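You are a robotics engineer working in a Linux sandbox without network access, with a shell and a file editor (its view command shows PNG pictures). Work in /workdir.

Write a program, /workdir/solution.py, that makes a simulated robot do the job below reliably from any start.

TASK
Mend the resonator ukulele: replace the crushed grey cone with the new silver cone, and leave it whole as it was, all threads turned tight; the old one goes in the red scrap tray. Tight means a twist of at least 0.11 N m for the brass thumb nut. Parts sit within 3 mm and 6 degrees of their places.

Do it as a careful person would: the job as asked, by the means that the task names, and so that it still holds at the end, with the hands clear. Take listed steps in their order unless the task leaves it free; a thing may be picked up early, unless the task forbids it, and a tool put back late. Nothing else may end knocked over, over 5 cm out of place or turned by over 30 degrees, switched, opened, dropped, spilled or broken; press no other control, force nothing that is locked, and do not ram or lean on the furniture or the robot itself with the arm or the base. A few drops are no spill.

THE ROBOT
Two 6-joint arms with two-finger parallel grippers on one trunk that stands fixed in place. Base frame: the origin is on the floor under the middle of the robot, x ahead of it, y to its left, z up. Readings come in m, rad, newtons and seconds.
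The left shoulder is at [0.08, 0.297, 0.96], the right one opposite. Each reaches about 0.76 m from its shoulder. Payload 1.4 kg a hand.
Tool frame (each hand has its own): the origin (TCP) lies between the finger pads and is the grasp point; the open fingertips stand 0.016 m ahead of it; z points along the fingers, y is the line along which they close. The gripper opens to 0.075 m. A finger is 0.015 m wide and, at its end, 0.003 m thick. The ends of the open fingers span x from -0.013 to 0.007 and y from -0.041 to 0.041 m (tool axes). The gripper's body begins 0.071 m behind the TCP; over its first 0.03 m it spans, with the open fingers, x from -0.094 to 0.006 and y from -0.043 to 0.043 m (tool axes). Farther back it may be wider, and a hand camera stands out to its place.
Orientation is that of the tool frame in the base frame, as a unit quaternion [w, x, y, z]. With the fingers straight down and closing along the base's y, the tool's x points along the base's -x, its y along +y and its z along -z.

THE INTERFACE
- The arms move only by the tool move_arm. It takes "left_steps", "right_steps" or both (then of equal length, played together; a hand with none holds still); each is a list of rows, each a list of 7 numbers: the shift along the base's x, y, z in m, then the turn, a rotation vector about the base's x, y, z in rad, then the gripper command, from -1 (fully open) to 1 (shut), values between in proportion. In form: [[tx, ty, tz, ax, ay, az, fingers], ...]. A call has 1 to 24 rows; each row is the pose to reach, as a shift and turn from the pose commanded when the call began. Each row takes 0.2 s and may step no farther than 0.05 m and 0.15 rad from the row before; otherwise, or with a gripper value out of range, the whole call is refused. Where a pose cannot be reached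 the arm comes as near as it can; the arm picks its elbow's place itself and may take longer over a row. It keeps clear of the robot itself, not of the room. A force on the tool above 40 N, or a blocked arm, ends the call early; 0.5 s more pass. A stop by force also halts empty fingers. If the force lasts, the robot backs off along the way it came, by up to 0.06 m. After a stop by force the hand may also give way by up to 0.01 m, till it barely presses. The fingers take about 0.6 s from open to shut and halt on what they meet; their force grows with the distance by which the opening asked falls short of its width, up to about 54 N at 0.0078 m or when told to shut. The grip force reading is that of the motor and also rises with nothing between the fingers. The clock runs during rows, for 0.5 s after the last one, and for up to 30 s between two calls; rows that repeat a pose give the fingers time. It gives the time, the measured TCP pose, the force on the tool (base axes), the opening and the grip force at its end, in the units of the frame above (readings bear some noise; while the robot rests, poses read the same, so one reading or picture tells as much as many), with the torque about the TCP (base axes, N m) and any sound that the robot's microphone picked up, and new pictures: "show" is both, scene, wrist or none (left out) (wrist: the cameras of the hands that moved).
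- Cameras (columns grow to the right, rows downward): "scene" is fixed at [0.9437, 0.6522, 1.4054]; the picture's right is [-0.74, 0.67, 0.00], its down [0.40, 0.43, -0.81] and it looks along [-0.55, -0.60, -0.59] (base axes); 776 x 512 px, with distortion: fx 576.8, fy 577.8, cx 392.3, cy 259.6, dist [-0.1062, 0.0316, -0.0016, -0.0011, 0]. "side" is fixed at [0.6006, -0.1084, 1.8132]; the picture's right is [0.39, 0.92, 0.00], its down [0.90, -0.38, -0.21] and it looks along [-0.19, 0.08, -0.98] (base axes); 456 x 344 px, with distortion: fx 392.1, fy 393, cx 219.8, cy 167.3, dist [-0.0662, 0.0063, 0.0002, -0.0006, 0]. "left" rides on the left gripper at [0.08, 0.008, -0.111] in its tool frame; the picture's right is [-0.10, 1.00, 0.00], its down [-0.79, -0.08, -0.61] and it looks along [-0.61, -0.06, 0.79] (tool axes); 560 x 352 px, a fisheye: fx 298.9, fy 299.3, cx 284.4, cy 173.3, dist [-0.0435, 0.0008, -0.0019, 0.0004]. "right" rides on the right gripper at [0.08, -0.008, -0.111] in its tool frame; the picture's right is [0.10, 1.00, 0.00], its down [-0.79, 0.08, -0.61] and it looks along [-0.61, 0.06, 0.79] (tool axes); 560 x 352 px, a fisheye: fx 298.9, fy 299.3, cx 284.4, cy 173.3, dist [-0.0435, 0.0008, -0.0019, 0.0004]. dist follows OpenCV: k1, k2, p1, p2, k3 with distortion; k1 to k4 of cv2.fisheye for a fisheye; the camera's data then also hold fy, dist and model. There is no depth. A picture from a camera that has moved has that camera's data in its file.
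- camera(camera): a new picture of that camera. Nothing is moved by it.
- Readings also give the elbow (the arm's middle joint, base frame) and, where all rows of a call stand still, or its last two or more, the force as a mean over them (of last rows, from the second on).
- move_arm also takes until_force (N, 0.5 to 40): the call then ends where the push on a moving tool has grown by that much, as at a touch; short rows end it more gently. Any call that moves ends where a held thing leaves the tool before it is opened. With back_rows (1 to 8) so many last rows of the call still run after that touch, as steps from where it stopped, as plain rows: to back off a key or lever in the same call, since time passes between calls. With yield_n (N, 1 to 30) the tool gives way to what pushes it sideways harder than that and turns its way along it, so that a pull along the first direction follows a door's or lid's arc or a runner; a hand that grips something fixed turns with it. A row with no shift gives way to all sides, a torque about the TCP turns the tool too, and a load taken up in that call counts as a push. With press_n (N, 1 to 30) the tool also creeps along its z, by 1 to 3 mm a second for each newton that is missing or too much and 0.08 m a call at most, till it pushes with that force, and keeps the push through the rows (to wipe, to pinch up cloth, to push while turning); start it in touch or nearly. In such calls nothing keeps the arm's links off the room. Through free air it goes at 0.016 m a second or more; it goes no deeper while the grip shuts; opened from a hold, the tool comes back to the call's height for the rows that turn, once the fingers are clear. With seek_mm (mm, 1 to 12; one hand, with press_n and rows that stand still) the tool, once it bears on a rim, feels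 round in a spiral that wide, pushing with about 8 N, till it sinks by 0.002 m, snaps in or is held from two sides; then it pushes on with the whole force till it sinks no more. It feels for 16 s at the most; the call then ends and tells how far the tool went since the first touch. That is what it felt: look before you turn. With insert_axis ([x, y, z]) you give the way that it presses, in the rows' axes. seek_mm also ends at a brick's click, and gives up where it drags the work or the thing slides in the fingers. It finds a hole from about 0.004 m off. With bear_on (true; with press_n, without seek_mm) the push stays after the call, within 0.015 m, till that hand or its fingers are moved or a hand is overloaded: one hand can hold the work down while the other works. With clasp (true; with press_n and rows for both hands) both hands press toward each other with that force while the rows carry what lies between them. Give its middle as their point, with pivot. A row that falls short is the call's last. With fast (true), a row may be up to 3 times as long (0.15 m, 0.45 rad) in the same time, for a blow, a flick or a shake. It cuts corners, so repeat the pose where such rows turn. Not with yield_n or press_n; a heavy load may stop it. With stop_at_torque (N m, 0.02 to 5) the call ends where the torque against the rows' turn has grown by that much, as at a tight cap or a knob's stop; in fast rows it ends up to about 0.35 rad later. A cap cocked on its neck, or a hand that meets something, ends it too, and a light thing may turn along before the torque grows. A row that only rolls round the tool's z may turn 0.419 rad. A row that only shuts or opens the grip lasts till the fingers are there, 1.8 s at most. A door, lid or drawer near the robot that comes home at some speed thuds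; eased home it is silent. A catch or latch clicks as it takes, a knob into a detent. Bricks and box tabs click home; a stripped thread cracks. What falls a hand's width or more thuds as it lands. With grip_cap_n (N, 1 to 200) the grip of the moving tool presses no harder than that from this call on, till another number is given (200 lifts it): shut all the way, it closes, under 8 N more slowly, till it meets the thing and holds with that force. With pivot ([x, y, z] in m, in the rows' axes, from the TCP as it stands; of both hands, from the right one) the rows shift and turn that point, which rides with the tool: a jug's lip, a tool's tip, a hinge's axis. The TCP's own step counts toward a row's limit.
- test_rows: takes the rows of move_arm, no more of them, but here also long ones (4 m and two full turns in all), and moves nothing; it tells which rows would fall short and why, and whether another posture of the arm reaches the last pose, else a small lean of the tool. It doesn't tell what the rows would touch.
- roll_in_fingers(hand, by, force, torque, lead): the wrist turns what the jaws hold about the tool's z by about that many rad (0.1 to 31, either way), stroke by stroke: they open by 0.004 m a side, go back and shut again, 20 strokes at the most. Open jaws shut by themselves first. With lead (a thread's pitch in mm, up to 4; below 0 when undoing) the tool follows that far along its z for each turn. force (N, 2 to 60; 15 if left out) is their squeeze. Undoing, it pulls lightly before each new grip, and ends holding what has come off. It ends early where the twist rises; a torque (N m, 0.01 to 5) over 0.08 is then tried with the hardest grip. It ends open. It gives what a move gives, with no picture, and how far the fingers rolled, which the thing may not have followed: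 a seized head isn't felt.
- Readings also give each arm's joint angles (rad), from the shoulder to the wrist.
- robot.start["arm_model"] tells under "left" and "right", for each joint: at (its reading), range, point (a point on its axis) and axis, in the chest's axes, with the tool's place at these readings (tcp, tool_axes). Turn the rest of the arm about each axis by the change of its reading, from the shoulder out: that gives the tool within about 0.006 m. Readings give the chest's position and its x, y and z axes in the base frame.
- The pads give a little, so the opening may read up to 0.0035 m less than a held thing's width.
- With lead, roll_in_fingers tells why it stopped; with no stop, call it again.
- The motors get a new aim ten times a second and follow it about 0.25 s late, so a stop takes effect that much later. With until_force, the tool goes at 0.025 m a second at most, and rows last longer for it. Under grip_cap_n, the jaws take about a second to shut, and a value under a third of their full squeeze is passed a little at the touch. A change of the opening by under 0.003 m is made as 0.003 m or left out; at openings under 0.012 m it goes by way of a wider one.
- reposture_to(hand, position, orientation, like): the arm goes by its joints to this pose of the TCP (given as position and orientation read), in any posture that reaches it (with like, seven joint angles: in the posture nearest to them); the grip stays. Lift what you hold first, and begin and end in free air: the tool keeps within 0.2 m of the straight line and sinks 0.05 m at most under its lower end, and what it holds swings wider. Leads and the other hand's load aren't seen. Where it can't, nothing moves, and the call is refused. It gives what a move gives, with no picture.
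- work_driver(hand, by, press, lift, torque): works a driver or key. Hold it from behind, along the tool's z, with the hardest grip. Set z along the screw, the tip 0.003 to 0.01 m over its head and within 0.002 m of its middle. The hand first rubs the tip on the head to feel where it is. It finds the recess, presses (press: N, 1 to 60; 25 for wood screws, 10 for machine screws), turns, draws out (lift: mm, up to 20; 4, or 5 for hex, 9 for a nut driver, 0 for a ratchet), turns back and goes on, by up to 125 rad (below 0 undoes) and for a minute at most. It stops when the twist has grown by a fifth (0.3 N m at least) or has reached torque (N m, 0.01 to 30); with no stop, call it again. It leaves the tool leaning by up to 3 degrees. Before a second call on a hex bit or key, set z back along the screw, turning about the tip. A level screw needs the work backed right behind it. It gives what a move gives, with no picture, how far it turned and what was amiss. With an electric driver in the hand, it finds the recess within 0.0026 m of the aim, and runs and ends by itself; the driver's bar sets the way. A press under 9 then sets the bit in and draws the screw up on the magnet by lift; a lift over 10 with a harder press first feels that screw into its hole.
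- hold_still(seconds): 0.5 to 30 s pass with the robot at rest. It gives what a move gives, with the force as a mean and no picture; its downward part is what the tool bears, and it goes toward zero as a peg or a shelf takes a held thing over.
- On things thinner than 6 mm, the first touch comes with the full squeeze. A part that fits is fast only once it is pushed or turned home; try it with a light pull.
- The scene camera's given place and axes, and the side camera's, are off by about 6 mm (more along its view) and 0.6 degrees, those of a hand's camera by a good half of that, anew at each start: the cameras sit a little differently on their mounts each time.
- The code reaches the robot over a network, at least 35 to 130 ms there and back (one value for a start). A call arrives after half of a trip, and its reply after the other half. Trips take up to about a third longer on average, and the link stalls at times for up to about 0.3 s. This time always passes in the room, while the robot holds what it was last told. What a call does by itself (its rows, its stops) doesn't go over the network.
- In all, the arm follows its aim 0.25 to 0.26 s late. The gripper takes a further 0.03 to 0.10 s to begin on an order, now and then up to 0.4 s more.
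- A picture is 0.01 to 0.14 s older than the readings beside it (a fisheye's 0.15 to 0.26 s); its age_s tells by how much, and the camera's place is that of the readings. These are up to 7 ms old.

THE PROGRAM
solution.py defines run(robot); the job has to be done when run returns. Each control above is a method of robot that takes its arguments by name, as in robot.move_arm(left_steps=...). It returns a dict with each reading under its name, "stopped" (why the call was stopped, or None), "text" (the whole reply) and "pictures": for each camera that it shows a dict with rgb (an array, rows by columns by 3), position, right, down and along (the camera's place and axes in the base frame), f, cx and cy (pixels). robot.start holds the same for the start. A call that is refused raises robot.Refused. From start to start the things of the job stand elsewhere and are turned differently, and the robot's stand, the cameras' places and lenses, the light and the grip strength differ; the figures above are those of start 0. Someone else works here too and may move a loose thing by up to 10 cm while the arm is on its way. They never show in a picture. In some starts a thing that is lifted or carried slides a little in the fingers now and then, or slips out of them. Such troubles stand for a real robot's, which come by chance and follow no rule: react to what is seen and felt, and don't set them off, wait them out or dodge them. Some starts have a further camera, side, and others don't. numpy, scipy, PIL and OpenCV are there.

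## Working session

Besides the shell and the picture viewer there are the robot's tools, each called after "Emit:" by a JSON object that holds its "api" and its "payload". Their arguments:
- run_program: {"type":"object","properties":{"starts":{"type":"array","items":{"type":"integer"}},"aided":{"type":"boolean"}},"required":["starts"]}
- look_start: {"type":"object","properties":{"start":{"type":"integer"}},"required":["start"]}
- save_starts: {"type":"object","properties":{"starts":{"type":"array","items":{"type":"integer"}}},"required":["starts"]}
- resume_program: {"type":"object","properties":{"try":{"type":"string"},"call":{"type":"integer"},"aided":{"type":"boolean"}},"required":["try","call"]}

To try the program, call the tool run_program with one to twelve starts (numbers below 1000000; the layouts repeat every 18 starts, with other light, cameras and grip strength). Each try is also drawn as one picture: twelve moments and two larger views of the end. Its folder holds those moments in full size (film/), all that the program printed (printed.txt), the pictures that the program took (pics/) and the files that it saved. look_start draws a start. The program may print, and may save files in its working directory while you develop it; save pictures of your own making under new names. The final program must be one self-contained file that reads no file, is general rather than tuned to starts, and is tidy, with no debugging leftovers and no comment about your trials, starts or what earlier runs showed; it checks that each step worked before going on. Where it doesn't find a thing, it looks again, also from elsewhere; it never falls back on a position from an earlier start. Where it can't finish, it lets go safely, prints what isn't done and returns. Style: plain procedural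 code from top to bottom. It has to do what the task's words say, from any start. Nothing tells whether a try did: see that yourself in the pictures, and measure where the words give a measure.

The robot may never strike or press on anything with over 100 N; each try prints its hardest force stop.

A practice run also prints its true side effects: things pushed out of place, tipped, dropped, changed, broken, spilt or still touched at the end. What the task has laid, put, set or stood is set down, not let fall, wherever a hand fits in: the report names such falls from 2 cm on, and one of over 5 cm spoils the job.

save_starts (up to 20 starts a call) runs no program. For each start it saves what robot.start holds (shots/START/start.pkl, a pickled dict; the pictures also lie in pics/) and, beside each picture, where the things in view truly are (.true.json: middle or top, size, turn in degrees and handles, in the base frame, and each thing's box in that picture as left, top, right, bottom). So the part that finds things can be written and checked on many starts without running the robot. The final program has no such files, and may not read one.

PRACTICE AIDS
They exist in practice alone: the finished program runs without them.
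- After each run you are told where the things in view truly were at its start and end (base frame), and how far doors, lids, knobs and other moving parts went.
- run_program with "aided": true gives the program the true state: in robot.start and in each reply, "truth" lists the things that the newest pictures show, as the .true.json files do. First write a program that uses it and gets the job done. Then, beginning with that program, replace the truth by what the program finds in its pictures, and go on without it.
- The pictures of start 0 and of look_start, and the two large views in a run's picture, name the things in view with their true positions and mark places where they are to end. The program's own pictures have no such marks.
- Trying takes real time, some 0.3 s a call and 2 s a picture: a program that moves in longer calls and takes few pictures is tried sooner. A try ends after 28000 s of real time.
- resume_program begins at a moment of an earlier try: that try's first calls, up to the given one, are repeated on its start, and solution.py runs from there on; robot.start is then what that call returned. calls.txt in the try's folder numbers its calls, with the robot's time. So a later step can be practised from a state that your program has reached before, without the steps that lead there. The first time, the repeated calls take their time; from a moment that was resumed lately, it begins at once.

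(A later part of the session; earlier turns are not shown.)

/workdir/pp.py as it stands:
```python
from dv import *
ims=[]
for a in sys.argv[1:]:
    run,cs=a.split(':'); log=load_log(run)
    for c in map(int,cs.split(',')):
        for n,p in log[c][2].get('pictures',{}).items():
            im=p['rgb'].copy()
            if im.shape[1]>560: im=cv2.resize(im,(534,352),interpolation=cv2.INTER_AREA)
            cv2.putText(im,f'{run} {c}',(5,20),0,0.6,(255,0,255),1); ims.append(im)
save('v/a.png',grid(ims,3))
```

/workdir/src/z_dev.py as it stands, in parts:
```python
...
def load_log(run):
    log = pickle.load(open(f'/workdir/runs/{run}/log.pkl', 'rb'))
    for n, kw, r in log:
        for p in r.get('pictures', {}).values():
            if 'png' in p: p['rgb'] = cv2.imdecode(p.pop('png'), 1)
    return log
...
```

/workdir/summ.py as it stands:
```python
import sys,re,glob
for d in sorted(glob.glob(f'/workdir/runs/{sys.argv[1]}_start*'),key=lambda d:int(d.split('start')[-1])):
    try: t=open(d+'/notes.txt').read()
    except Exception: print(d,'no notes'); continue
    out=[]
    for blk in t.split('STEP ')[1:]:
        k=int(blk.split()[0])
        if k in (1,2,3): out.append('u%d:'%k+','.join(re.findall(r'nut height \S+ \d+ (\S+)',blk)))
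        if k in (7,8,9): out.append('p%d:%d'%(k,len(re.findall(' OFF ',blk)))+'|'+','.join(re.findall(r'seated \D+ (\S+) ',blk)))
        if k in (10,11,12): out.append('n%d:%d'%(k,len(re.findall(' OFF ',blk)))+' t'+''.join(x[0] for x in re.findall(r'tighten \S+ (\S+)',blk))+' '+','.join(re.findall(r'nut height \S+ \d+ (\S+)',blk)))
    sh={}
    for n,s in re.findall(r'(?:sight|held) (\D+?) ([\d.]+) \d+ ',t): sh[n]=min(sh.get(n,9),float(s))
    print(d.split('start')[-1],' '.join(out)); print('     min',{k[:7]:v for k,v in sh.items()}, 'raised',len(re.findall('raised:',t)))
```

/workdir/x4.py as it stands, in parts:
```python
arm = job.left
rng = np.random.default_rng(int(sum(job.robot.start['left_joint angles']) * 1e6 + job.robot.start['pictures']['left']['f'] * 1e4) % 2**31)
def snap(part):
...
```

```bash
cd /workdir; W=200 ./nt 039_start52 2 2 | cut -c1-210 | head -70
```

```text
STEP 2 take off thumb nut 2 call 53 t 177.4 real 435
  #54 t180 sight body 0.96 479 [ 2.4 -0.2 -1.2 -0.1 -0.1 -0.2]
  #54 t180 swing 40 -48 48
  #55 t182 sight body 0.85 239 [-0.7  2.3  0.9  0.2 -0.1  0.1]
  #55 t182 nut height 0.93 41 2.0
        TRUE body [0.527, 0.084, 0.774] -99.0  0.74 | nut [0.412, 0.197, 0.744] -134.0  0.74 | nut [0.589, 0.057, 0.805] -99.0  0.8 | nut [0.46, 0.077, 0.805] -99.0  0.8
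  #85 t271 spun 28 0.0123 0.7 [1.1, -0.4, 3.9]
  #87 t273 sight body 0.84 246 [-2.1  2.   1.   0.2 -0.2  0.7]
  #87 t273 nut height 0.25 11 2.6
        TRUE body [0.529, 0.084, 0.774] -98.0  0.74 | nut [0.412, 0.197, 0.744] -134.0  0.74 | nut [0.595, 0.052, 0.808] -153.0 90 0.797 | nut [0.462, 0.077, 0.805] -98.0  0.8
  #87 t273 raised: the thumb nut is not on its stud
  #87 t273 TROUBLE the thumb nut is not on its stud
  #94 t291 back in seat 0.57 [ 0.  0.  0.  0. -0.  0.]
  #94 t291 askew thumb nut 0.8 [(0.8, 0.55, 0.03, 0.82), (0.7, 0.64, 0.05, 0.78)] [550.2  34.3 828.2   0.    0.   -0. ]
        TRUE nut [0.412, 0.197, 0.744] -134.0  0.74 | nut [0.595, 0.052, 0.808] -153.0 90 0.797 | nut [0.462, 0.077, 0.805] -98.0  0.8
  #97 t301 back in seat 0.52 [ 0.  0.  0.  0. -0.  0.]
  #97 t301 askew thumb nut 1.7 [(1.6, 0.61, 0.05, 0.8), (0.8, 0.55, 0.04, 0.84)] [608.6  49.6 803.3   0.    0.   -0. ]
        TRUE nut [0.412, 0.197, 0.744] -134.0  0.74 | nut [0.595, 0.052, 0.808] -153.0 90 0.797 | nut [0.462, 0.077, 0.805] -98.0  0.8
  #97 t301 grip left thumb nut swing 0 tilt 35 spare 1 [426.  24. 740.   0.   0.   0.]
  #98 t308 sight thumb nut 0.39 17 [ 0.6  0.1  0.1 -0.3 -0.7  0. ]
  #98 t308 raised: the thumb nut is no longer where it was
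  #98 t308 TROUBLE the thumb nut is no longer where it was
  #105 t325 back in seat 0.55 [ 0.  0.  0.  0. -0.  0.]
  #105 t325 askew thumb nut 1.23 [(1.1, 0.61, 0.05, 0.81), (1.0, 0.57, -0.0, 0.8)] [614.8  50.6 799.9   0.    0.    0. ]
        TRUE nut [0.412, 0.197, 0.744] -134.0  0.74 | nut [0.595, 0.052, 0.808] -153.0 90 0.797 | nut [0.462, 0.077, 0.805] -98.0  0.8
  #108 t336 back in seat 0.52 [ 0.  0.  0.  0. -0.  0.]
  #108 t336 askew thumb nut 1.11 [(0.8, 0.55, 0.04, 0.83), (0.8, 0.55, 0.03, 0.83)] [607.2  53.  807.1   0.    0.   -0.1]
        TRUE nut [0.412, 0.197, 0.744] -134.0  0.74 | nut [0.595, 0.052, 0.808] -153.0 90 0.797 | nut [0.462, 0.077, 0.805] -98.0  0.8
  #111 t344 likely thumb nut 0.76 [462.   65.5 800.    0.    0.    0. ]
  #111 t344 likely thumb nut 0.68 [ 471.  -126.5  800.     0.     0.     0. ]
  #114 t357 back in seat 1.17 [ 5.8  1.6 -4.1 -1.2  2.4 -0. ]
  #114 t357 askew thumb nut 0.75 [(0.7, 0.59, -0.06, 0.78), (0.7, 0.59, -0.07, 0.77)] [483.5 -61.1 782.8   0.    0.    0. ]
        TRUE nut [0.412, 0.197, 0.744] -134.0  0.74 | nut [0.595, 0.052, 0.808] -153.0 90 0.797 | nut [0.462, 0.077, 0.805] -98.0  0.8
  #117 t369 back in seat 0.34 [ 0.  0.  0.  0. -0.  0.]
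  #117 t369 askew thumb nut 1.25 [(0.8, 0.53, -0.02, 0.82), (0.8, 0.52, -0.02, 0.83)] [460.3 -98.8 741.7   0.    0.    0. ]
        TRUE nut [0.412, 0.197, 0.744] -134.0  0.74 | nut [0.595, 0.052, 0.808] -153.0 90 0.797 | nut [0.462, 0.077, 0.805] -98.0  0.8
  #120 t381 back in seat 1.07 [ 5.7  5.1 -3.1 -0.1 -0.7  0. ]
  #120 t381 askew thumb nut 1.59 [(1.5, 0.48, -0.11, 0.74), (1.1, 0.49, -0.11, 0.74)] [ 485.3 -113.5  742.6    0.     0.    -0.1]
        TRUE nut [0.412, 0.197, 0.744] -134.0  0.74 | nut [0.595, 0.052, 0.808] -153.0 90 0.797 | nut [0.462, 0.077, 0.805] -98.0  0.8
  #120 t381 raised: the thumb nut cannot be taken where it is to go
  #120 t381 TROUBLE the thumb nut cannot be taken where it is to go
  #127 t404 back in seat 0.41 [ 0.  0.  0.  0. -0.  0.]
  #127 t404 askew thumb nut 1.27 [(0.9, 0.49, -0.12, 0.74), (0.8, 0.53, -0.02, 0.82)] [ 465.4 -100.8  735.7    0.     0.     0. ]
        TRUE nut [0.412, 0.197, 0.744] -134.0  0.74 | nut [0.595, 0.052, 0.808] -153.0 90 0.797 | nut [0.462, 0.077, 0.805] -98.0  0.8
  #130 t416 back in seat 0.39 [ 0.  0.  0.  0. -0.  0.]
  #130 t416 askew thumb nut 1.3 [(1.2, 0.46, -0.1, 0.74), (0.8, 0.52, -0.01, 0.84)] [463.  -99.9 739.3   0.    0.   -0. ]
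        TRUE nut [0.412, 0.197, 0.744] -134.0  0.74 | nut [0.595, 0.052, 0.808] -153.0 90 0.797 | nut [0.462, 0.077, 0.805] -98.0  0.8
  #133 t426 likely thumb nut 0.76 [462.   65.5 800.    0.    0.    0. ]
  #133 t426 likely thumb nut 0.68 [ 471.  -126.5  800.     0.     0.     0. ]
  #136 t438 back in seat 1.15 [ 5.9  0.6 -3.3  0.3  1.7 -0. ]
  #136 t438 askew thumb nut 0.77 [(0.7, 0.53, 0.01, 0.83), (0.7, 0.48, -0.03, 0.81)] [522.3  15.3 836.4   0.    0.   -0. ]
        TRUE nut [0.412, 0.197, 0.744] -134.0  0.74 | nut [0.595, 0.052, 0.808] -153.0 90 0.797 | nut [0.462, 0.077, 0.805] -98.0  0.8
  #139 t451 back in seat 0.59 [ 0.  0.  0.  0. -0.  0.]
  #139 t451 askew thumb nut 1.14 [(0.7, 0.65, 0.06, 0.77), (0.7, 0.64, 0.05, 0.78)] [611.4  49.2 802.4   0.    0.    0.1]
        TRUE nut [0.412, 0.197, 0.744] -134.0  0.74 | nut [0.595, 0.052, 0.808] -153.0 90 0.797 | nut [0.462, 0.077, 0.805] -98.0  0.8
  #142 t463 back in seat 0.48 [ 0.  0.  0.  0. -0.  0.]
  #142 t463 askew thumb nut 1.18 [(0.8, 0.52, -0.01, 0.84), (0.7, 0.56, -0.02, 0.8)] [ 459.9 -100.1  743.7    0.     0.     0. ]
        TRUE nut [0.412, 0.197, 0.744] -134.0  0.74 | nut [0.595, 0.052, 0.808] -153.0 90 0.797 | nut [0.462, 0.077, 0.805] -98.0  0.8
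  #145 t474 back in seat 0.39 [ 0.  0.  0.  0. -0.  0.]
  #145 t474 askew thumb nut 1.45 [(1.4, 0.49, -0.12, 0.74), (1.3, 0.46, -0.1, 0.74)] [ 485.4 -115.5  739.9    0.     0.     0. ]
        TRUE nut [0.412, 0.197, 0.744] -134.0  0.74 | nut [0.595, 0.052, 0.808] -153.0 90 0.797 | nut [0.462, 0.077, 0.805] -98.0  0.8
  #145 t474 raised: the thumb nut cannot be taken where it is to go
  #145 t474 TROUBLE the thumb nut cannot be taken where it is to go
  #152 t496 back in seat 0.36 [ 0.  0.  0.  0. -0.  0.]
  #152 t496 askew thumb nut 1.32 [(1.3, 0.47, -0.1, 0.73), (1.0, 0.49, -0.12, 0.74)] [ 465.6 -101.3  734.9    0.     0.     0. ]
        TRUE nut [0.412, 0.197, 0.744] -134.0  0.74 | nut [0.595, 0.052, 0.808] -153.0 90 0.797 | nut [0.462, 0.077, 0.805] -98.0  0.8
  #152 t496 grip left thumb nut swing -20 tilt 35 spare 0 [390. -20. 740.   0.   0.   0.]
  #153 t504 sight thumb nut 0.34 15 [ 0.2 -7.8  0.2 -0.1 -0.2 -0. ]
  #153 t504 raised: the thumb nut is no longer where it was
  #153 t504 TROUBLE the thumb nut is no longer where it was
```

```bash
cd /workdir && W=200 ./nt 039_start43 10 11 | cut -c1-200 | head -120
```

```text
STEP 10 screw on thumb nut 1 call 420 t 1065.1 real 2042
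  #420 t1065 swing 15 -108 112
  #420 t1065 grip left thumb nut swing 0 tilt 15 spare 1 [554.4 242.2 805.3  -0.2   0.  -88.9]
  #421 t1068 sight thumb nut 0.86 38 [-0.2  0.5  0.  -0.  -0.  -0. ]
  #421 t1068 grip left thumb nut swing 0 tilt 15 spare 1 [554.4 242.2 805.3  -0.2   0.  -88.9]
  #422 t1070 sight thumb nut 0.91 40 [ 0.7  1.4  0.3 -0.1 -0.   0. ]
  #425 t1074 shut thumb nut 0.0137 50.2 [ 4.8 -0.  -0.2  0.1  0.9  0.3]
        TRUE nut [0.457, 0.234, 0.757] -82.0 1 0.752 | nut [0.428, 0.145, 0.744] -33.0  0.74 | nut [0.424, 0.193, 0.744] -174.0  0.74
  #426 t1076 held thumb nut 0.75 33 [-0.  -0.7  0.  -2.2  0.1 -0. ]
  #427 t1079 held thumb nut 0.98 43 [-0.3 -3.7 -3.9  1.5 -0.  -0. ]
  #427 t1079 sight body 0.93 515 [-1.5 -0.6 -0.2  0.1 -0.   0.4]
  #429 t1081 held thumb nut 0.95 42 [ 0.   0.2 -0.   0.7 -0.1 -0. ]
  #429 t1081 sight body 0.87 463 [-0.2 -0.7 -0.2  0.1  0.1 -0.1]
  #430 t1082 held thumb nut 0.91 40 [-0.   0.1 -0.   0.5 -0.  -0. ]
  #430 t1082 sight body 0.85 447 [-0.7  0.5 -0.1  0.2  0.2  0.1]
  #430 t1082 OFF [-0.2, 0.8, 0.9] [ 1.2 -0.2  9.3  0.8  0.  -0. ]
  #431 t1084 held thumb nut 0.91 40 [-0.   0.  -0.   0.1  0.  -0. ]
  #431 t1084 sight body 0.85 435 [ 0.2  0.   1.   0.3  0.2 -0. ]
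  #431 t1084 OFF [2.5, -0.4, -0.4] [2.6 1.2 2.5 0.4 0.1 0.1]
  #432 t1086 held thumb nut 0.84 37 [ 0.  -0.1 -0.  -0.2 -0.1  0. ]
  #432 t1086 sight body 0.85 449 [ 0.  -0.1  0.1  0.2  0.1 -0.1]
  #432 t1086 OFF [2.3, -0.9, -0.3] [ 3.6 -0.6  6.1 -0.2 -0.   0.2]
  #433 t1087 held thumb nut 0.86 38 [ 0.1  0.1  0.   0.1 -0.1 -0. ]
  #433 t1087 sight body 0.84 435 [ 0.8 -0.4 -0.4  0.1  0.1 -0. ]
  #433 t1087 OFF [1.2, -0.7, -0.7] [ 3.7  0.6  1.  -0.2 -0.1  0.3]
  #433 t1087 held thumb nut 0.93 41 [ 0.1  0.2 -0.   0.6 -0.1 -0. ]
  #433 t1087 sight body 0.84 435 [ 0.   0.  -0.   0.1  0.1 -0. ]
  #433 t1087 OFF [1.2, -0.7, -0.7] [ 3.9  3.   3.   0.4 -0.2  0.3]
  #434 t1093 held thumb nut 0.93 41 [ 0.1 -0.1 -0.   0.3 -0.  -0. ]
  #434 t1093 sight body 0.84 444 [ 0.4 -0.1 -0.5  0.2  0.1  0. ]
  #434 t1093 OFF [-2.0, 1.1, -0.2] [ 3.1 -2.3  4.2  0.1 -0.5 -0.1]
  #435 t1099 held thumb nut 0.93 41 [-0.2  0.1 -0.   0.4  0.   0. ]
  #435 t1099 sight body 0.84 438 [ 0.1 -0.1 -0.1  0.1  0.1 -0. ]
  #435 t1099 OFF [-0.8, -0.2, 2.3] [ 1.3 -1.9  3.   0.2 -0.5 -0. ]
  #436 t1105 held thumb nut 0.91 40 [ 0.  -0.1 -0.  -0.  -0.   0. ]
  #436 t1105 sight body 0.85 441 [ 1.2 -0.6  0.1  0.1 -0.  -0.2]
  #436 t1105 OFF [1.1, 0.0, 4.3] [ 2.7 -0.5  2.9  0.4 -1.2  0. ]
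  #437 t1110 held thumb nut 0.93 41 [ 0.   0.1 -0.   0.6 -0.  -0. ]
  #437 t1110 sight body 0.84 431 [-0.8 -0.6 -0.1  0.  -0.   0.5]
  #437 t1110 OFF [-0.5, -0.5, 1.6] [ 0.2 -1.5  3.   0.9 -1.  -0.3]
  #438 t1116 held thumb nut 0.86 38 [ 0.   0.1 -0.   0.2  0.   0. ]
  #438 t1116 sight body 0.84 419 [-1.1  0.2  0.3  0.2  0.1  0. ]
  #438 t1116 OFF [-1.2, 0.0, -0.9] [-0.7  0.5  1.5  1.3 -0.9 -0.4]
  #439 t1118 held thumb nut 0.93 41 [ 0.1  0.2  0.  -0.3 -0.   0. ]
  #439 t1118 sight body 0.83 411 [ 0.6 -0.3 -0.3  0.   0.   0. ]
  #439 t1118 OFF [1.4, -0.3, 3.1] [-0.6  0.7 -0.2  0.8 -0.9 -0.4]
        TRUE nut [0.553, 0.234, 0.81] -78.0  0.805 | nut [0.428, 0.145, 0.744] -33.0  0.74 | nut [0.424, 0.193, 0.744] -174.0  0.74
  #451 t1169 spun 10 0.0152 23.5 [-2.6, -0.2, 0.5]
  #454 t1176 REPLY stopped in row 9 (left hand): the torque grew by the amount asked; the commanded pose is now the measured one ['stopped in row 9 (left hand): the torque grew by the amount asked; th
  #454 t1176 tighten 1.07 True 0.0141 28.9
  #457 t1181 REPLY stopped in row 4 (left hand): the torque grew by the amount asked; the commanded pose is now the measured one ['stopped in row 4 (left hand): the torque grew by the amount asked; th
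  #457 t1181 tighten 0.32 True 0.0141 25.9
  #460 t1186 sight body 0.86 460 [-0.7  0.6  1.5  0.1 -0.  -0. ]
  #460 t1186 nut height 0.89 39 1.6
        TRUE body [0.556, 0.112, 0.774] -89.0  0.74 | nut [0.553, 0.234, 0.805] -115.0  0.8 | nut [0.428, 0.145, 0.744] -33.0  0.74 | nut [0.424, 0.193, 0.744] -174.0  0.74
STEP 11 screw on thumb nut 2 call 460 t 1186.3 real 2355
  #460 t1186 swing 40 -48 48
  #460 t1186 grip left thumb nut swing 0 tilt 40 spare 1 [620.5 106.1 806.9   0.1  -0.1 -88.3]
  #461 t1189 sight thumb nut 0.84 37 [-1.2  0.8 -0.2 -0.  -0.   0. ]
  #461 t1189 grip left thumb nut swing 0 tilt 40 spare 1 [620.5 106.1 806.9   0.1  -0.1 -88.3]
  #462 t1191 sight thumb nut 0.82 36 [ 0.8 -0.5 -0.4 -0.1 -0.  -0. ]
  #465 t1195 shut thumb nut 0.0144 33.3 [-0.7  0.6  0.5 -0.2 -0.  -0.4]
        TRUE nut [0.553, 0.234, 0.805] -115.0  0.8 | nut [0.428, 0.145, 0.759] -34.0  0.755 | nut [0.424, 0.193, 0.744] -174.0  0.74
  #466 t1196 held thumb nut 0.7 31 [-0.4 -2.6  0.  -3.  -0.   0. ]
  #467 t1199 held thumb nut 0.7 31 [ 0.1  0.  -0.   0.6  0.   0. ]
  #467 t1199 sight body 0.94 131 [-0.5  2.6 -0.5 -0.  -0.1 -0.1]
  #469 t1202 held thumb nut 0.91 40 [ 0.2 -0.1 -0.   0.1 -0.  -0. ]
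  #469 t1202 sight body 0.93 305 [ 0.1 -0.5  0.   0.2 -0.   0.1]
  #470 t1203 held thumb nut 0.89 39 [-0.1  0.2 -0.   0.8  0.   0. ]
  #470 t1203 sight body 0.91 318 [ 0.2 -0.1 -0.   0.3  0.1  0.1]
  #470 t1203 OFF [-0.4, -0.1, 0.0] [ 1.6 -0.  10.2  1.   0.2  0.3]
  #471 t1204 held thumb nut 0.84 37 [-0.2  0.1 -0.  -0.6 -0.1  0. ]
  #471 t1204 sight body 0.88 327 [-0.5  0.6  0.9  0.4 -0.1 -0.1]
  #471 t1204 OFF [2.2, 0.0, -0.8] [ 2.9  0.5  2.4 -0.  -0.   0. ]
  #472 t1206 held thumb nut 0.91 40 [ 0.  -0.2 -0.  -0.6 -0.1  0. ]
  #472 t1206 sight body 0.88 322 [ 0.4  0.1  0.4  0.4 -0.   0.1]
  #472 t1206 OFF [0.1, -0.4, -0.3] [ 3.5 -1.1  4.2 -1.  -0.1  0.1]
  #473 t1207 held thumb nut 0.91 40 [ 0.1 -0.3 -0.  -0.2  0.   0. ]
  #473 t1207 sight body 0.9 321 [-0.1 -0.4 -1.3  0.2  0.  -0.1]
  #473 t1207 OFF [-1.8, 0.4, 0.4] [ 3.7 -2.4  6.7 -1.1 -0.1 -0.1]
  #473 t1207 held thumb nut 0.84 37 [ 0.2 -0.9  0.  -2.6  0.  -0. ]
  #473 t1207 sight body 0.9 321 [ 0.   0.  -0.   0.2  0.  -0. ]
  #473 t1207 OFF [-1.8, 0.4, 0.4] [  3.4 -12.9   3.   -3.7  -0.1  -0.1]
  #474 t1209 held thumb nut 0.8 35 [ 0.1  0.2  0.  -0.4  0.  -0. ]
  #475 t1210 held thumb nut 0.77 34 [0.1 0.1 0.  0.1 0.  0. ]
  #475 t1210 sight body 0.91 306 [ 0.5 -0.4 -0.2  0.2  0.   0. ]
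  #475 t1210 OFF [-2.2, 0.9, -1.0] [ 3.8 -2.5 14.9 -0.5  0.1  0.2]
  #476 t1212 held thumb nut 0.8 35 [-0.1 -0.1  0.   0.4 -0.   0. ]
  #476 t1212 sight body 0.92 332 [-0.1  0.2  0.2  0.1 -0.  -0. ]
  #476 t1212 OFF [-1.0, 0.9, 0.9] [ 3.6  0.5  7.   0.5  0.  -0. ]
  #477 t1213 held thumb nut 0.8 35 [ 0.   0.3  0.   0.   0.  -0. ]
  #477 t1213 sight body 0.9 340 [ 0.5 -0.   1.   0.3 -0.1 -0. ]
  #477 t1213 OFF [1.8, -0.3, -0.3] [ 3.7  4.3 -1.   1.   0.1 -0. ]
  #478 t1214 held thumb nut 0.77 34 [-0.2 -0.1  0.   0.1 -0.  -0. ]
  #478 t1214 sight body 0.91 337 [ 1.  -0.4 -0.3  0.3 -0.1 -0. ]
  #478 t1214 OFF [0.7, -0.1, 0.3] [ 3.5 -0.7  1.6  0.   0.  -0. ]
  #478 t1214 held thumb nut 0.84 37 [-0.1  0.2  0.   1.1 -0.  -0. ]
  #478 t1214 sight body 0.91 336 [-0.  -0.   0.   0.3 -0.1  0. ]
  #478 t1214 OFF [0.7, -0.1, 0.3] [ 3.5  2.5  3.   1.1 -0.  -0. ]
  #479 t1220 held thumb nut 0.8 35 [ 0.   0.   0.   0.9 -0.  -0. ]
  #479 t1220 sight body 0.93 338 [-1.1  0.2 -0.2  0.2 -0.   0. ]
  #479 t1220 OFF [1.6, -0.1, 0.3] [-0.5 -1.7  4.4  1.4  0.1 -0. ]
  #480 t1225 held thumb nut 0.82 36 [ 0.  -0.   0.   0.1 -0.  -0. ]
  #480 t1225 sight body 0.92 337 [ 0.7 -0.2 -0.4  0.2  0.   0.1]
  #480 t1225 OFF [0.0, -0.3, 0.5] [-0.4 -0.8  2.3  1.4  0.1 -0.1]
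  #481 t1231 held thumb nut 0.8 35 [ 0.   0.1  0.  -0.3  0.   0. ]
  #481 t1231 sight body 0.91 340 [-0.8  0.2 -0.2  0.2  0.  -0.1]
  #481 t1231 OFF [-0.8, 0.3, 0.1] [ 0.3 -0.4  1.6  0.9 -0.1  0.1]
  #482 t1236 held thumb nut 0.93 41 [0. 0. 0. 0. 0. 0.]
  #482 t1236 sight body 0.9 331 [ 1.3 -0.5  0.1  0.2 -0.1 -0. ]
  #482 t1236 OFF [0.4, -0.3, 0.1] [ 1.  -0.   0.1  1.1 -0.1  0.2]
  #483 t1237 held thumb nut 0.89 39 [-0.  -0.1  0.  -0.4  0.  -0. ]
  #483 t1237 sight body 0.9 332 [ 0.1  0.2 -0.   0.2  0.  -0.1]
  #483 t1237 OFF [1.1, 1.1, 3.1] [ 0.9 -0.4 -0.3  0.6 -0.   0.4]
        TRUE nut [0.553, 0.234, 0.805] -115.0  0.8 | nut [0.614, 0.101, 0.813] -32.0 4 0.808 | nut [0.424, 0.193, 0.744] -174.0  0.74
  #486 t1244 spun 1 0.0115 0.1 [-3.1, -0.4, 0.0]
  #491 t1252 sight body 0.9 278 [-1.6  1.1  0.8  0.3 -0.1  0.1]
  #491 t1252 nut height 0.09 4 0.7
        TRUE body [0.556, 0.112, 0.774] -89.0  0.74 | nut [0.553, 0.234, 0.805] -115.0  0.8 | nut [0.605, 0.095, 0.806] -79.0 6 0.8 | nut [0.424, 0.193, 0.744] -174.0  0.74
  #491 t1252 raised: the thumb nut is not on its stud
```

```bash
cd /workdir && cat > t48.py <<'EOF'
from dv import *
run,a,b=sys.argv[1],int(sys.argv[2]),int(sys.argv[3]); log=load_log(run)
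for c in range(a,b+1):
    n,kw,r=log[c]; t=[(x['centre'],x['yaw'],x['tilt']) for x in r.get('truth',[]) if 'thumb' in x['name'] and x['centre'][2]>0.79]
    print(c,len(kw.get('left_steps',[])),'pos',np.round(np.array(r['left_position'])*1e3,1),'gap %.1f'%(r['left_finger_gap']*1e3),'F',r['left_finger_force'],r['left_ft_force'],r['stopped'] and r['stopped'][:60],t)
EOF
python3 t48.py 039_start52 55 87; python3 pp.py 039_start52:55,87,92,93,94,98 && grep -h "spun" runs/03[59]_start*/notes.txt | head -0; python3 summ.py 039
```

```text
55 7 pos [586.1  63.  843.3] gap 28.2 F 0.0 [-0.2, 0.3, 1.1] None [([0.589, 0.057, 0.805], -99.0, 0), ([0.46, 0.077, 0.805], -99.0, 0)]
56 2 pos [587.5  61.5 814.6] gap 28.2 F 0.0 [-0.1, -0.3, 1.0] None [([0.589, 0.057, 0.805], -99.0, 0), ([0.46, 0.077, 0.805], -99.0, 0)]
57 2 pos [588.6  62.9 811.8] gap 28.2 F 0.0 [0.0, 0.1, 0.0] None [([0.589, 0.057, 0.805], -99.0, 0), ([0.46, 0.077, 0.805], -99.0, 0)]
58 9 pos [585.8  60.  813.5] gap 14.1 F 36.2 [2.2, -0.1, 0.6] None [([0.589, 0.057, 0.805], -5.0, 0), ([0.461, 0.077, 0.805], -99.0, 0)]
59 12 pos [586.3  60.  814.5] gap 14.4 F 11.2 [-0.8, 1.8, 0.6] None [([0.59, 0.058, 0.805], 87.0, 0), ([0.461, 0.077, 0.805], -99.0, 0)]
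60 12 pos [586.3  60.4 813.8] gap 14.1 F 13.6 [-0.7, 2.2, -3.1] None [([0.59, 0.058, 0.806], 179.0, 0), ([0.461, 0.077, 0.805], -98.0, 0)]
61 12 pos [586.5  60.3 814. ] gap 14.4 F 14.7 [3.0, -0.3, 1.3] None [([0.59, 0.058, 0.806], -91.0, 0), ([0.461, 0.077, 0.805], -98.0, 0)]
62 12 pos [589.2  59.5 816.6] gap 14.1 F 14.7 [1.0, -0.3, 5.7] None [([0.59, 0.058, 0.806], -2.0, 0), ([0.461, 0.077, 0.805], -98.0, 0)]
63 12 pos [585.9  60.8 812.5] gap 14.4 F 13.2 [-0.2, 3.8, -0.3] None [([0.59, 0.058, 0.806], 88.0, 0), ([0.461, 0.077, 0.805], -98.0, 0)]
64 12 pos [586.7  61.  814.6] gap 14.1 F 14.2 [1.7, -0.8, 2.6] None [([0.591, 0.058, 0.806], 178.0, 0), ([0.462, 0.077, 0.805], -98.0, 0)]
65 12 pos [588.8  59.2 815.2] gap 14.7 F 19.2 [1.1, 1.0, 0.0] None [([0.591, 0.058, 0.807], -99.0, 0), ([0.462, 0.077, 0.805], -98.0, 0)]
66 12 pos [589.6  59.2 817.9] gap 15.0 F 16.8 [1.2, -1.2, 5.0] None [([0.591, 0.058, 0.807], -14.0, 0), ([0.462, 0.077, 0.805], -98.0, 0)]
67 12 pos [587.   61.6 813. ] gap 15.0 F 20.5 [0.0, 2.3, -0.3] None [([0.591, 0.058, 0.807], 62.0, 0), ([0.462, 0.077, 0.805], -98.0, 0)]
68 12 pos [589.7  59.5 817.6] gap 14.4 F 13.1 [3.4, -1.1, 3.7] None [([0.591, 0.058, 0.807], 137.0, 0), ([0.462, 0.077, 0.805], -98.0, 0)]
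69 12 pos [587.4  60.4 814.6] gap 14.4 F 14.0 [0.7, 2.3, 1.0] None [([0.591, 0.058, 0.807], -135.0, 0), ([0.462, 0.077, 0.805], -98.0, 0)]
70 12 pos [586.1  60.9 813.8] gap 14.4 F 14.6 [1.0, 1.9, -0.6] None [([0.591, 0.058, 0.807], -46.0, 0), ([0.462, 0.077, 0.805], -98.0, 0)]
71 12 pos [586.1  61.7 814.3] gap 14.4 F 15.2 [-1.4, 2.8, -0.5] None [([0.591, 0.058, 0.808], 44.0, 0), ([0.462, 0.077, 0.805], -98.0, 0)]
72 12 pos [587.4  60.7 815.3] gap 14.4 F 14.2 [0.7, 1.4, 1.2] None [([0.591, 0.058, 0.808], 135.0, 0), ([0.462, 0.077, 0.805], -98.0, 0)]
73 12 pos [589.3  60.4 817.6] gap 14.1 F 14.5 [0.2, -1.0, 7.4] None [([0.591, 0.058, 0.808], -137.0, 0), ([0.462, 0.077, 0.805], -98.0, 0)]
74 12 pos [586.5  61.4 813.6] gap 15.0 F 19.7 [-1.5, 2.5, 0.6] None [([0.591, 0.058, 0.808], -62.0, 0), ([0.462, 0.077, 0.805], -98.0, 0)]
75 12 pos [588.6  60.5 815.4] gap 15.0 F 19.3 [0.7, 0.8, -0.1] None [([0.591, 0.058, 0.808], 15.0, 0), ([0.462, 0.077, 0.805], -98.0, 0)]
76 12 pos [588.3  60.9 816.1] gap 14.4 F 12.2 [-0.6, 1.0, 2.0] None [([0.591, 0.058, 0.809], 91.0, 0), ([0.462, 0.077, 0.805], -98.0, 0)]
77 12 pos [590.9  59.9 818.9] gap 14.1 F 14.0 [-1.5, 2.9, 2.4] None [([0.591, 0.058, 0.809], 178.0, 0), ([0.462, 0.077, 0.805], -98.0, 0)]
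78 12 pos [588.3  61.  816.3] gap 14.1 F 13.6 [-1.4, 3.6, 0.9] None [([0.591, 0.059, 0.809], -91.0, 0), ([0.462, 0.077, 0.805], -98.0, 0)]
79 12 pos [589.8  59.6 818.5] gap 14.4 F 14.2 [1.1, -1.2, 4.8] None [([0.591, 0.058, 0.809], -1.0, 0), ([0.462, 0.077, 0.805], -98.0, 0)]
80 12 pos [587.4  61.2 815.1] gap 14.4 F 14.1 [0.5, 1.6, -0.1] None [([0.591, 0.058, 0.809], 89.0, 0), ([0.462, 0.077, 0.805], -98.0, 0)]
81 12 pos [590.1  59.4 818.9] gap 14.4 F 14.5 [1.7, -1.1, 6.4] None [([0.591, 0.058, 0.81], 180.0, 0), ([0.462, 0.077, 0.805], -98.0, 0)]
82 12 pos [586.4  60.8 815.3] gap 14.4 F 13.8 [-2.5, 2.0, -0.5] None [([0.591, 0.058, 0.811], -90.0, 0), ([0.462, 0.077, 0.805], -98.0, 0)]
83 12 pos [588.5  60.3 818. ] gap 14.4 F 13.9 [1.9, -1.3, 5.2] None [([0.591, 0.058, 0.81], 0.0, 0), ([0.462, 0.077, 0.805], -98.0, 0)]
84 12 pos [590.2  59.  820.6] gap 14.4 F 13.4 [0.7, -0.7, 6.6] None [([0.591, 0.056, 0.813], 89.0, 1), ([0.462, 0.077, 0.805], -98.0, 0)]
85 12 pos [589.2  57.1 817.3] gap 12.3 F 0.7 [1.1, -0.4, 3.9] None [([0.594, 0.053, 0.808], -172.0, 84), ([0.462, 0.077, 0.805], -98.0, 0)]
86 3 pos [588.2  62.7 813.4] gap 22.8 F 0.1 [-1.8, 1.2, 0.8] None [([0.595, 0.052, 0.808], -153.0, 90), ([0.462, 0.077, 0.805], -98.0, 0)]
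87 3 pos [589.   62.2 840.1] gap 27.6 F 0.2 [0.6, -0.8, -1.0] None [([0.595, 0.052, 0.808], -153.0, 90), ([0.462, 0.077, 0.805], -98.0, 0)]
36 u1:1.4,5.8,6.2 u2:1.9,6.7 u3:1.5,6.3 p7:8|0.78 p8:5|0.94 p9:7|0.9 n10:7 tTT 2.0 n11:9 tTT 2.2 n12:7 tTT 1.9
     min {'new con': 0.7, 'body': 0.85, 'thumb n': 0.5, 'cover p': 0.85, 'bridge': 0.66, 'tray': 0.69, 'crushed': 0.37} raised 8
37 u1:1.5,6.3 u2:2.1,6.5,6.5 u3:1.7,6.1,6.2 p7:6|0.62 p8:5|0.96 p9:5|0.76 n10:9 tTT -0.1 n11:21 tTT 1.1 n12:51 tTT 0.4
     min {'new con': 0.56, 'body': 0.75, 'thumb n': 0.73, 'cover p': 0.54, 'bridge': 0.62, 'tray': 0.59, 'crushed': 0.37} raised 9
38 u1:1.2,6.1 u2:2.0,6.5 u3:1.2,6.4 p7:6|0.81 p8:5|0.91 p9:6|0.95 n10:8 tTT 0.2 n11:10 tTT 1.7 n12:10 tTT 1.3
     min {'new con': 0.62, 'body': 0.79, 'thumb n': 0.75, 'cover p': 0.93, 'bridge': 0.01, 'tray': 0.92, 'crushed': 0.67} raised 9
39 u1:1.3,6.3 u2:1.8,6.7 u3:1.4,6.3,6.3,6.3 p7:8|0.56 p8:6|0.94 p9:7|0.96 n10:10 tTT 0.1 n11:22 tTT 1.1 n12:11 tTT 0.6
     min {'new con': 0.58, 'body': 0.78, 'thumb n': 0.75, 'cover p': 0.9, 'bridge': 0.74, 'tray': 0.88, 'crushed': 0.6} raised 8
40 u1:1.2,5.9 u2:2.2,7.1 u3:1.7,6.5
     min {'new con': 0.75, 'body': 0.86, 'thumb n': 0.8, 'cover p': 0.93, 'bridge': 0.84} raised 6
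41 u1:1.5,5.9,6.4 u2:1.8,6.7 u3:2.0,7.0
     min {'new con': 0.73, 'body': 0.89, 'thumb n': 0.61, 'cover p': 0.91, 'bridge': 0.87} raised 6
43 u1:1.4,6.1 u2:1.9,6.7 u3:1.6,6.3 p7:6|0.78 p8:5|0.96 p9:19|0.94 n10:11 tTT 1.6 n11:33 tTFTT 0.7,2.0 n12:9 tTT 2.0
     min {'new con': 0.61, 'body': 0.83, 'thumb n': 0.1, 'cover p': 0.91, 'bridge': 0.83, 'tray': 0.88, 'crushed': 0.47} raised 10
44 u1:1.6,6.4 u2:1.3,6.9 u3:2.4,7.0 p7:6|0.5 p8:5|0.97 p9:0|
     min {'new con': 0.67, 'body': 0.9, 'thumb n': 0.89, 'cover p': 0.93, 'bridge': 0.71, 'tray': 0.75, 'crushed': 0.77} raised 10
45 u1:1.8,6.3 u2:2.0,6.7 u3:1.6,6.4 p7:6|0.75 p8:6|0.93 p9:6|0.97 n10:9 tTT 1.6 n11:10 tTT 2.1 n12:9 tTT 1.9
     min {'new con': 0.49, 'body': 0.77, 'thumb n': 0.73, 'cover p': 0.9, 'bridge': 0.7, 'tray': 0.69, 'crushed': 0.52} raised 7
48 u1:1.7,6.8 u2:2.3,7.0 u3:2.0,6.5 p7:6|0.59 p8:5|0.95 p9:7|0.91 n10:9 tTT 1.5 n11:10 tTT 1.9 n12:11 tTT 1.8
     min {'new con': 0.56, 'body': 0.56, 'thumb n': 0.68, 'cover p': 0.86, 'bridge': 0.76, 'tray': 0.69, 'crushed': 0.66} raised 8
50 u1:1.4,6.3 u2:2.0,6.6 u3:1.6,6.8 p7:9|0.66 p8:6|0.96 p9:5|0.88 n10:11 tTT 1.0 n11:11 tTT 1.9 n12:11 tTT 1.9
     min {'new con': 0.62, 'body': 0.82, 'thumb n': 0.73, 'cover p': 0.7, 'bridge': 0.79, 'tray': 0.69, 'crushed': 0.56} raised 9
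52 u1:1.5,6.5 u2:2.0,2.6
     min {'new con': 0.86, 'body': 0.83, 'thumb n': 0.34} raised 5
```

View /workdir/v/a.png

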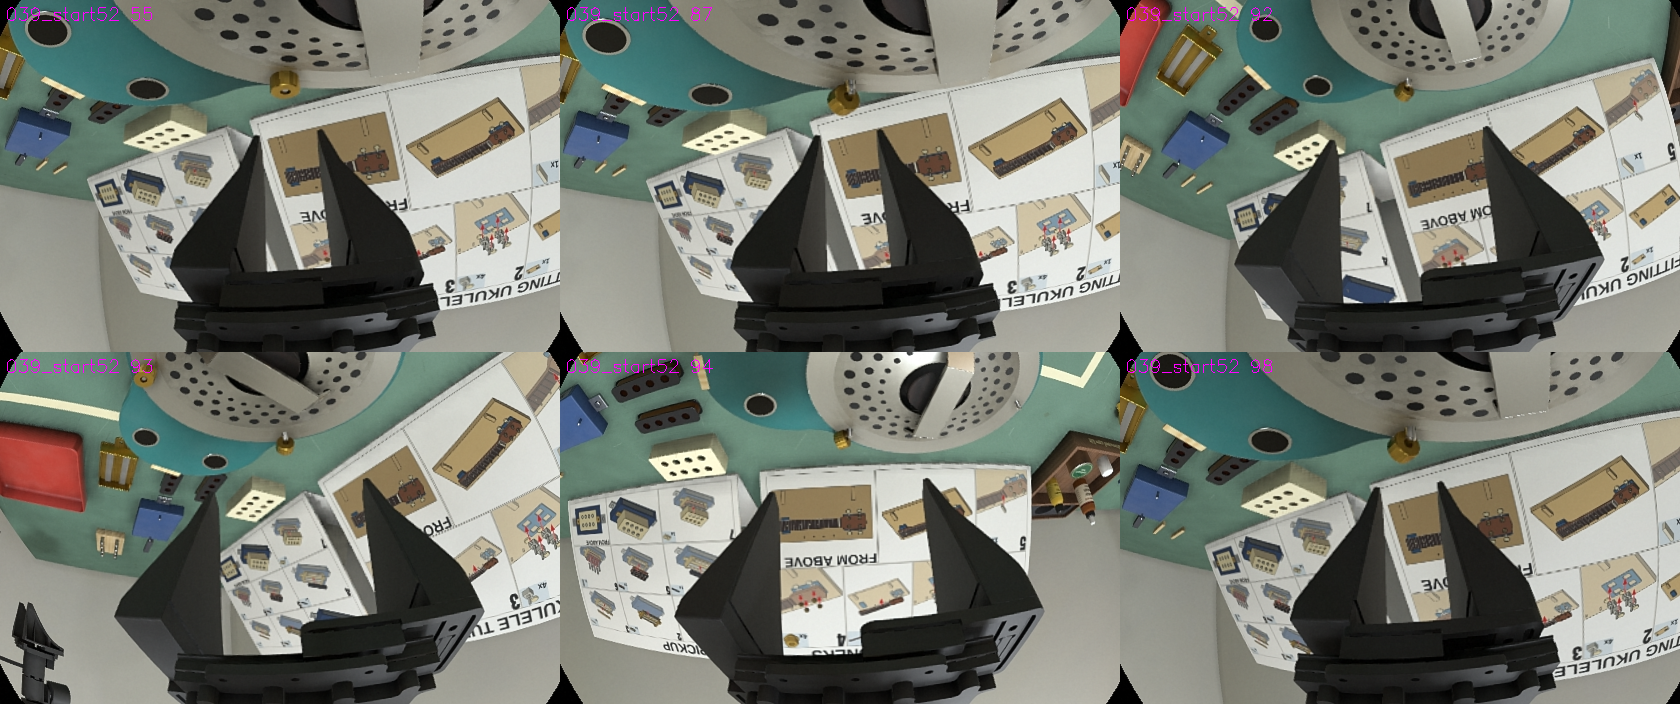

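```bash
cd /workdir && cat > t49.py <<'EOF'
from dv import *
run,a,b=sys.argv[1],int(sys.argv[2]),int(sys.argv[3]); log=load_log(run)
for c in range(a,b+1):
    n,kw,r=log[c]; t=[(x['centre'],x['tilt']) for x in r.get('truth',[]) if 'thumb' in x['name'] and x['centre'][2]>0.79 and x['centre'][1]<0.2 and x['centre'][0]>0.55]
    row=np.array(kw['left_steps'][-1]); d=(np.array(r['left_position'])-log[c-1][2]['left_position'])*1e3
    print(c,len(kw['left_steps']),'cmd',(row[:3]*1e3).round(1),np.degrees(row[3:6]).round(1),'moved',d.round(1),'F',r['left_ft_force'],'q',np.round(np.degrees(np.subtract(r['left_joint angles'],log[c-1][2]['left_joint angles']))[[0,1,3,4,5,6]],1),t)
EOF
python3 t49.py 039_start43 469 486; W=200 ./nt 039_start43 11 11 | cut -c1-200 | sed -n 72,130p
```

```text
469 4 cmd [ -0.    0.  -42.9] [0. 0. 0.] moved [ -1.3   0.9 -42.8] F [-0.5, 0.1, 0.3] q [ 0.   1.9  6.2 -7.8  0.   0. ] [([0.62, 0.099, 0.827], 3)]
470 3 cmd [ 0.9  1.9 -6.3] [ 0.2 -0.6 -0.2] moved [ 0.5  0.4 -6.1] F [-0.4, -0.1, 0.0] q [-0.1  0.2  1.2 -1.8  0.2 -0.1] [([0.62, 0.1, 0.821], 3)]
471 3 cmd [ 0.2  1.4 -3.2] [-0.1 -1.1 -0.3] moved [ 0.4  2.  -6.7] F [2.2, 0.0, -0.8] q [-0.2 -0.1  2.1 -2.6 -0.2 -0.5] [([0.62, 0.101, 0.813], 2)]
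472 3 cmd [ 0.6 -0.1  3.2] [ 0.  0. -0.] moved [ 1.5 -0.3  2.3] F [0.1, -0.4, -0.3] q [ 0.  -0.1 -0.3  0.1  0.   0. ] [([0.622, 0.101, 0.815], 2)]
473 3 cmd [-0.8 -0.3 -4.6] [ 0.3  1.  -0.1] moved [ 0.7 -0.4  0.8] F [-1.8, 0.4, 0.4] q [ 0.   0.3 -0.9  0.8 -0.1 -0.1] [([0.623, 0.101, 0.818], 2)]
474 7 cmd [ 1.8 -0.5 14.7] [-0.4 -0.1  0.6] moved [ 0.7 -0.4 10.3] F [-0.2, -0.4, 0.4] q [ 0.1 -0.3 -1.9  2.5  0.2  0.2] [([0.623, 0.101, 0.827], 2)]
475 3 cmd [-11.1   3.5  -2.2] [ 1.3  3.6 -0.3] moved [-9.2  3.   2.3] F [-2.2, 0.9, -1.0] q [-0.1  0.4 -2.6  5.6 -0.1  0. ] [([0.614, 0.104, 0.83], 5)]
476 3 cmd [-2.4 -0.1 -7.7] [ 0.2  0.4 -0.1] moved [-2.4  1.  -7.6] F [-1.0, 0.9, 0.9] q [ 0.   0.3  0.9 -0.6 -0.1 -0.2] [([0.611, 0.105, 0.822], 6)]
477 3 cmd [ 0.1 -0.8 -1.6] [-0.2 -0.5  0. ] moved [-3.2  0.6 -6.7] F [1.8, -0.3, -0.3] q [ 0.1 -0.2  1.8 -1.4  0.   0. ] [([0.608, 0.106, 0.814], 7)]
478 3 cmd [ 3.4 -1.9  0.3] [-0.3 -1.   0. ] moved [ 3.7 -2.5  2.1] F [0.7, -0.1, 0.3] q [ 0.1  0.  -0.1 -1.   0.   0.1] [([0.612, 0.105, 0.817], 5)]
479 23 cmd [ 0.8 -2.9 -1. ] [ 0.  0. -0.] moved [ 2.6 -4.   0.9] F [1.6, -0.1, 0.3] q [ 0.3  0.5 -0.9 -0.1  0.2  0.4] [([0.615, 0.1, 0.818], 5)]
480 23 cmd [-1.   0.7 -2.4] [-0.  0.  0.] moved [-1.  -0.2 -2.5] F [0.0, -0.3, 0.5] q [ 0.  -0.2  1.  -0.8 -0.1  0. ] [([0.614, 0.1, 0.816], 5)]
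481 23 cmd [-0.4  0.4 -1. ] [-0.  0.  0.] moved [ 0.1  1.4 -0.9] F [-0.8, 0.3, 0.1] q [-0.1 -0.2  0.6 -0.6  0.1 -0.1] [([0.614, 0.101, 0.815], 4)]
482 23 cmd [-0.4 -0.2 -1. ] [-0.  0.  0.] moved [-0.6 -0.6 -1.4] F [0.4, -0.3, 0.1] q [ 0.1  0.1  0.1 -0.1  0.1  0.1] [([0.614, 0.101, 0.814], 4)]
483 3 cmd [ 1.6 -0.4 -2. ] [-0.3 -0.   0.6] moved [ 0.3 -0.4 -0.5] F [1.1, 1.1, 3.1] q [ 0.1  0.1  0.  -0.2  0.2  0.2] [([0.614, 0.101, 0.813], 4)]
484 5 cmd [8.8 8.  0.8] [ -0.1  -1.8 -47.6] moved [11.4  7.   1.1] F [-3.5, 1.0, 0.9] q [ -5.9  16.6 -33.7  29.4 -28.1 -47.3] [([0.621, 0.104, 0.813], 4)]
485 3 cmd [0. 0. 0.] [0. 0. 0.] moved [-0.3  0.2 -1. ] F [-2.9, 0.5, 0.5] q [ 0.   0.4 -0.8  0.6  0.  -0.2] [([0.622, 0.104, 0.809], 41)]
486 12 cmd [ 1.5 -7.9 -5.5] [-3.9 -1.8 -0.1] moved [ 1.  -8.9 -3.4] F [-3.1, -0.4, 0.0] q [ -0.2  -4.9  12.4 -11.1  -3.7   1.4] [([0.611, 0.102, 0.806], 6)]
  #502 t1280 shut thumb nut 0.0152 38.4 [-1.   0.9  0.4 -0.1 -0.1 -0. ]
        TRUE nut [0.553, 0.234, 0.805] -115.0  0.8 | nut [0.605, 0.097, 0.817] -79.0 7 0.812 | nut [0.424, 0.193, 0.744] -174.0  0.74
  #503 t1282 held thumb nut 0.89 39 [-0.2 -0.6 -0.   2.6  0.1  0. ]
  #506 t1287 held thumb nut 0.82 36 [-0.1 -0.   0.  -0.5  0.1 -0. ]
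  #506 t1287 spot thumb nut 57 of 57 green 57
        TRUE nut [0.553, 0.234, 0.805] -115.0  0.8 | nut [0.48, 0.261, 0.744] -43.0  0.74 | nut [0.424, 0.193, 0.744] -174.0  0.74
  #509 t1292 sight thumb nut 0.98 43 [-0.5 -1.1  0.2 -0.  -0.  -0. ]
  #520 t1317 sight body 0.94 515 [ 0.5 -1.8 -2.1 -0.1 -0.   0.1]
  #520 t1317 grip left cover plate swing 18 tilt 20 spare 1 [358.  36. 740.   0.   0.   0.]
        TRUE cone [0.555, 0.149, 0.792] -119.0  0.774 | plate [0.555, 0.15, 0.813] -89.0  0.798 | cone [0.411, -0.259, 0.762] -130.0  0.744 | tray [0.416, -0.256, 0.754] -97.0  0.74 | baseplate [0.6, 
  #520 t1317 swing 40 -48 48
  #520 t1317 grip left thumb nut swing 0 tilt 40 spare 1 [621.5 105.6 804.9  -0.1   0.1 -88.2]
  #521 t1320 sight thumb nut 0.91 40 [ 0.7  1.2 -0.1 -0.   0.  -0. ]
  #521 t1320 grip left thumb nut swing 0 tilt 40 spare 1 [621.5 105.6 804.9  -0.1   0.1 -88.2]
  #522 t1322 sight thumb nut 1.0 44 [ 1.1 -0.4 -0.3  0.  -0.  -0. ]
  #525 t1326 shut thumb nut 0.0148 30.0 [-0.4  0.8 -0.1 -0.  -0.1 -0.4]
        TRUE nut [0.553, 0.234, 0.805] -115.0  0.8 | nut [0.481, 0.261, 0.758] -43.0  0.754 | nut [0.424, 0.193, 0.744] -174.0  0.74
  #526 t1327 held thumb nut 0.91 40 [-0.2 -4.1  0.  -2.7  0.  -0. ]
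  #527 t1330 held thumb nut 0.73 32 [-0.1  0.2 -0.   0.  -0.  -0. ]
  #527 t1330 sight body 0.94 134 [-0.2  1.4  1.3 -0.1 -0.1 -0.1]
  #529 t1332 held thumb nut 0.91 40 [ 0.  -0.4  0.  -0.8  0.1 -0. ]
  #529 t1332 sight body 0.93 298 [-0.7  0.1 -0.3  0.3  0.1  0.2]
  #530 t1334 held thumb nut 0.86 38 [ 0.1  0.4 -0.   1.4 -0.  -0. ]
  #530 t1334 sight body 0.92 330 [ 0.1 -0.2  0.1  0.2 -0.1 -0.1]
  #530 t1334 OFF [-2.3, 1.7, -0.2] [3.7 1.7 8.8 1.6 0.3 0.4]
  #531 t1335 held thumb nut 0.86 38 [-0.1  0.1 -0.   0.4 -0.  -0. ]
  #531 t1335 sight body 0.88 328 [ 0.3  0.2  1.2  0.3 -0.1 -0.2]
  #531 t1335 OFF [1.5, -0.6, -0.4] [ 3.9  0.7  1.8  1.2 -0.1 -0.2]
  #532 t1336 held thumb nut 0.89 39 [ 0.  -0.7  0.  -2.6 -0.   0. ]
  #532 t1336 sight body 0.87 328 [ 1.3 -0.4 -0.2  0.3 -0.   0.1]
  #532 t1336 OFF [-0.4, -0.7, -0.5] [ 4.  -0.5  4.9 -2.9 -0.1 -0.2]
  #533 t1338 held thumb nut 0.93 41 [-0.   0.4 -0.   1.7 -0.  -0. ]
  #533 t1338 sight body 0.91 323 [ 0.8 -0.8 -0.8  0.2  0.   0. ]
  #533 t1338 OFF [-2.0, 1.2, 0.3] [ 3.9 -3.3  5.9  0.4 -0.1 -0.2]
  #533 t1338 held thumb nut 0.89 39 [ 0.1 -0.7  0.  -2.1  0.  -0. ]
  #533 t1338 sight body 0.91 323 [ 0.   0.  -0.   0.2  0.  -0. ]
  #533 t1338 OFF [-2.0, 1.2, 0.3] [  3.6 -11.2   3.   -1.7  -0.1  -0.2]
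  #534 t1340 held thumb nut 0.89 39 [ 0.  -0.6  0.  -2.3 -0.   0. ]
  #535 t1341 held thumb nut 0.89 39 [0.1 0.3 0.  0.8 0.  0. ]
  #535 t1341 sight body 0.94 327 [ 0.1  0.3  0.2  0.2 -0.1  0. ]
  #535 t1341 OFF [-2.4, 1.1, 0.2] [ 3.2  0.2 12.5  0.4  0.   0.3]
  #536 t1342 held thumb nut 0.86 38 [0.  0.1 0.  0.4 0.  0. ]
  #536 t1342 sight body 0.93 334 [-0.2 -0.2 -0.5  0.3 -0.1 -0.1]
  #536 t1342 OFF [-1.1, -0.4, 0.2] [2.8 1.6 7.5 1.  0.1 0.3]
  #537 t1344 held thumb nut 0.86 38 [-0.1  0.2  0.  -0.1 -0.1  0. ]
  #537 t1344 sight body 0.93 342 [-0.7  0.4  1.2  0.3 -0.1  0. ]
  #537 t1344 OFF [2.2, -0.5, -0.4] [2.4 1.2 0.6 0.4 0.  0.1]
  #538 t1345 held thumb nut 0.84 37 [-0.   0.   0.  -0.2 -0.   0. ]
  #538 t1345 sight body 0.91 337 [-1.2  0.6 -0.2  0.3 -0.1  0. ]
  #538 t1345 OFF [1.4, -0.9, -0.2] [ 2.2 -0.3  0.1 -0.3 -0.  -0. ]
  #538 t1345 held thumb nut 0.89 39 [-0.   0.5 -0.   2.5 -0.  -0. ]
  #538 t1345 sight body 0.91 337 [-0.  -0.   0.   0.3 -0.1  0. ]
  #538 t1345 OFF [1.4, -0.9, -0.2] [ 2.5  6.6  3.   2.2 -0.  -0. ]
  #539 t1347 held thumb nut 0.89 39 [ 0.   0.1 -0.   1.3 -0.  -0. ]
  #540 t1348 held thumb nut 0.89 39 [-0.  -0.1  0.  -0.4  0.   0. ]
  #540 t1348 sight body 0.92 332 [-0.2  0.   0.1  0.3 -0.1  0.2]
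  #540 t1348 OFF [2.3, -1.4, -0.4] [ 3.8  1.9  9.7  0.2 -0.   0.2]
  #541 t1350 held thumb nut 0.91 40 [-0.  -0.4  0.  -1.4  0.1 -0. ]
  #541 t1350 sight body 0.92 318 [-0.1 -0.2 -0.8  0.1  0.  -0. ]
```

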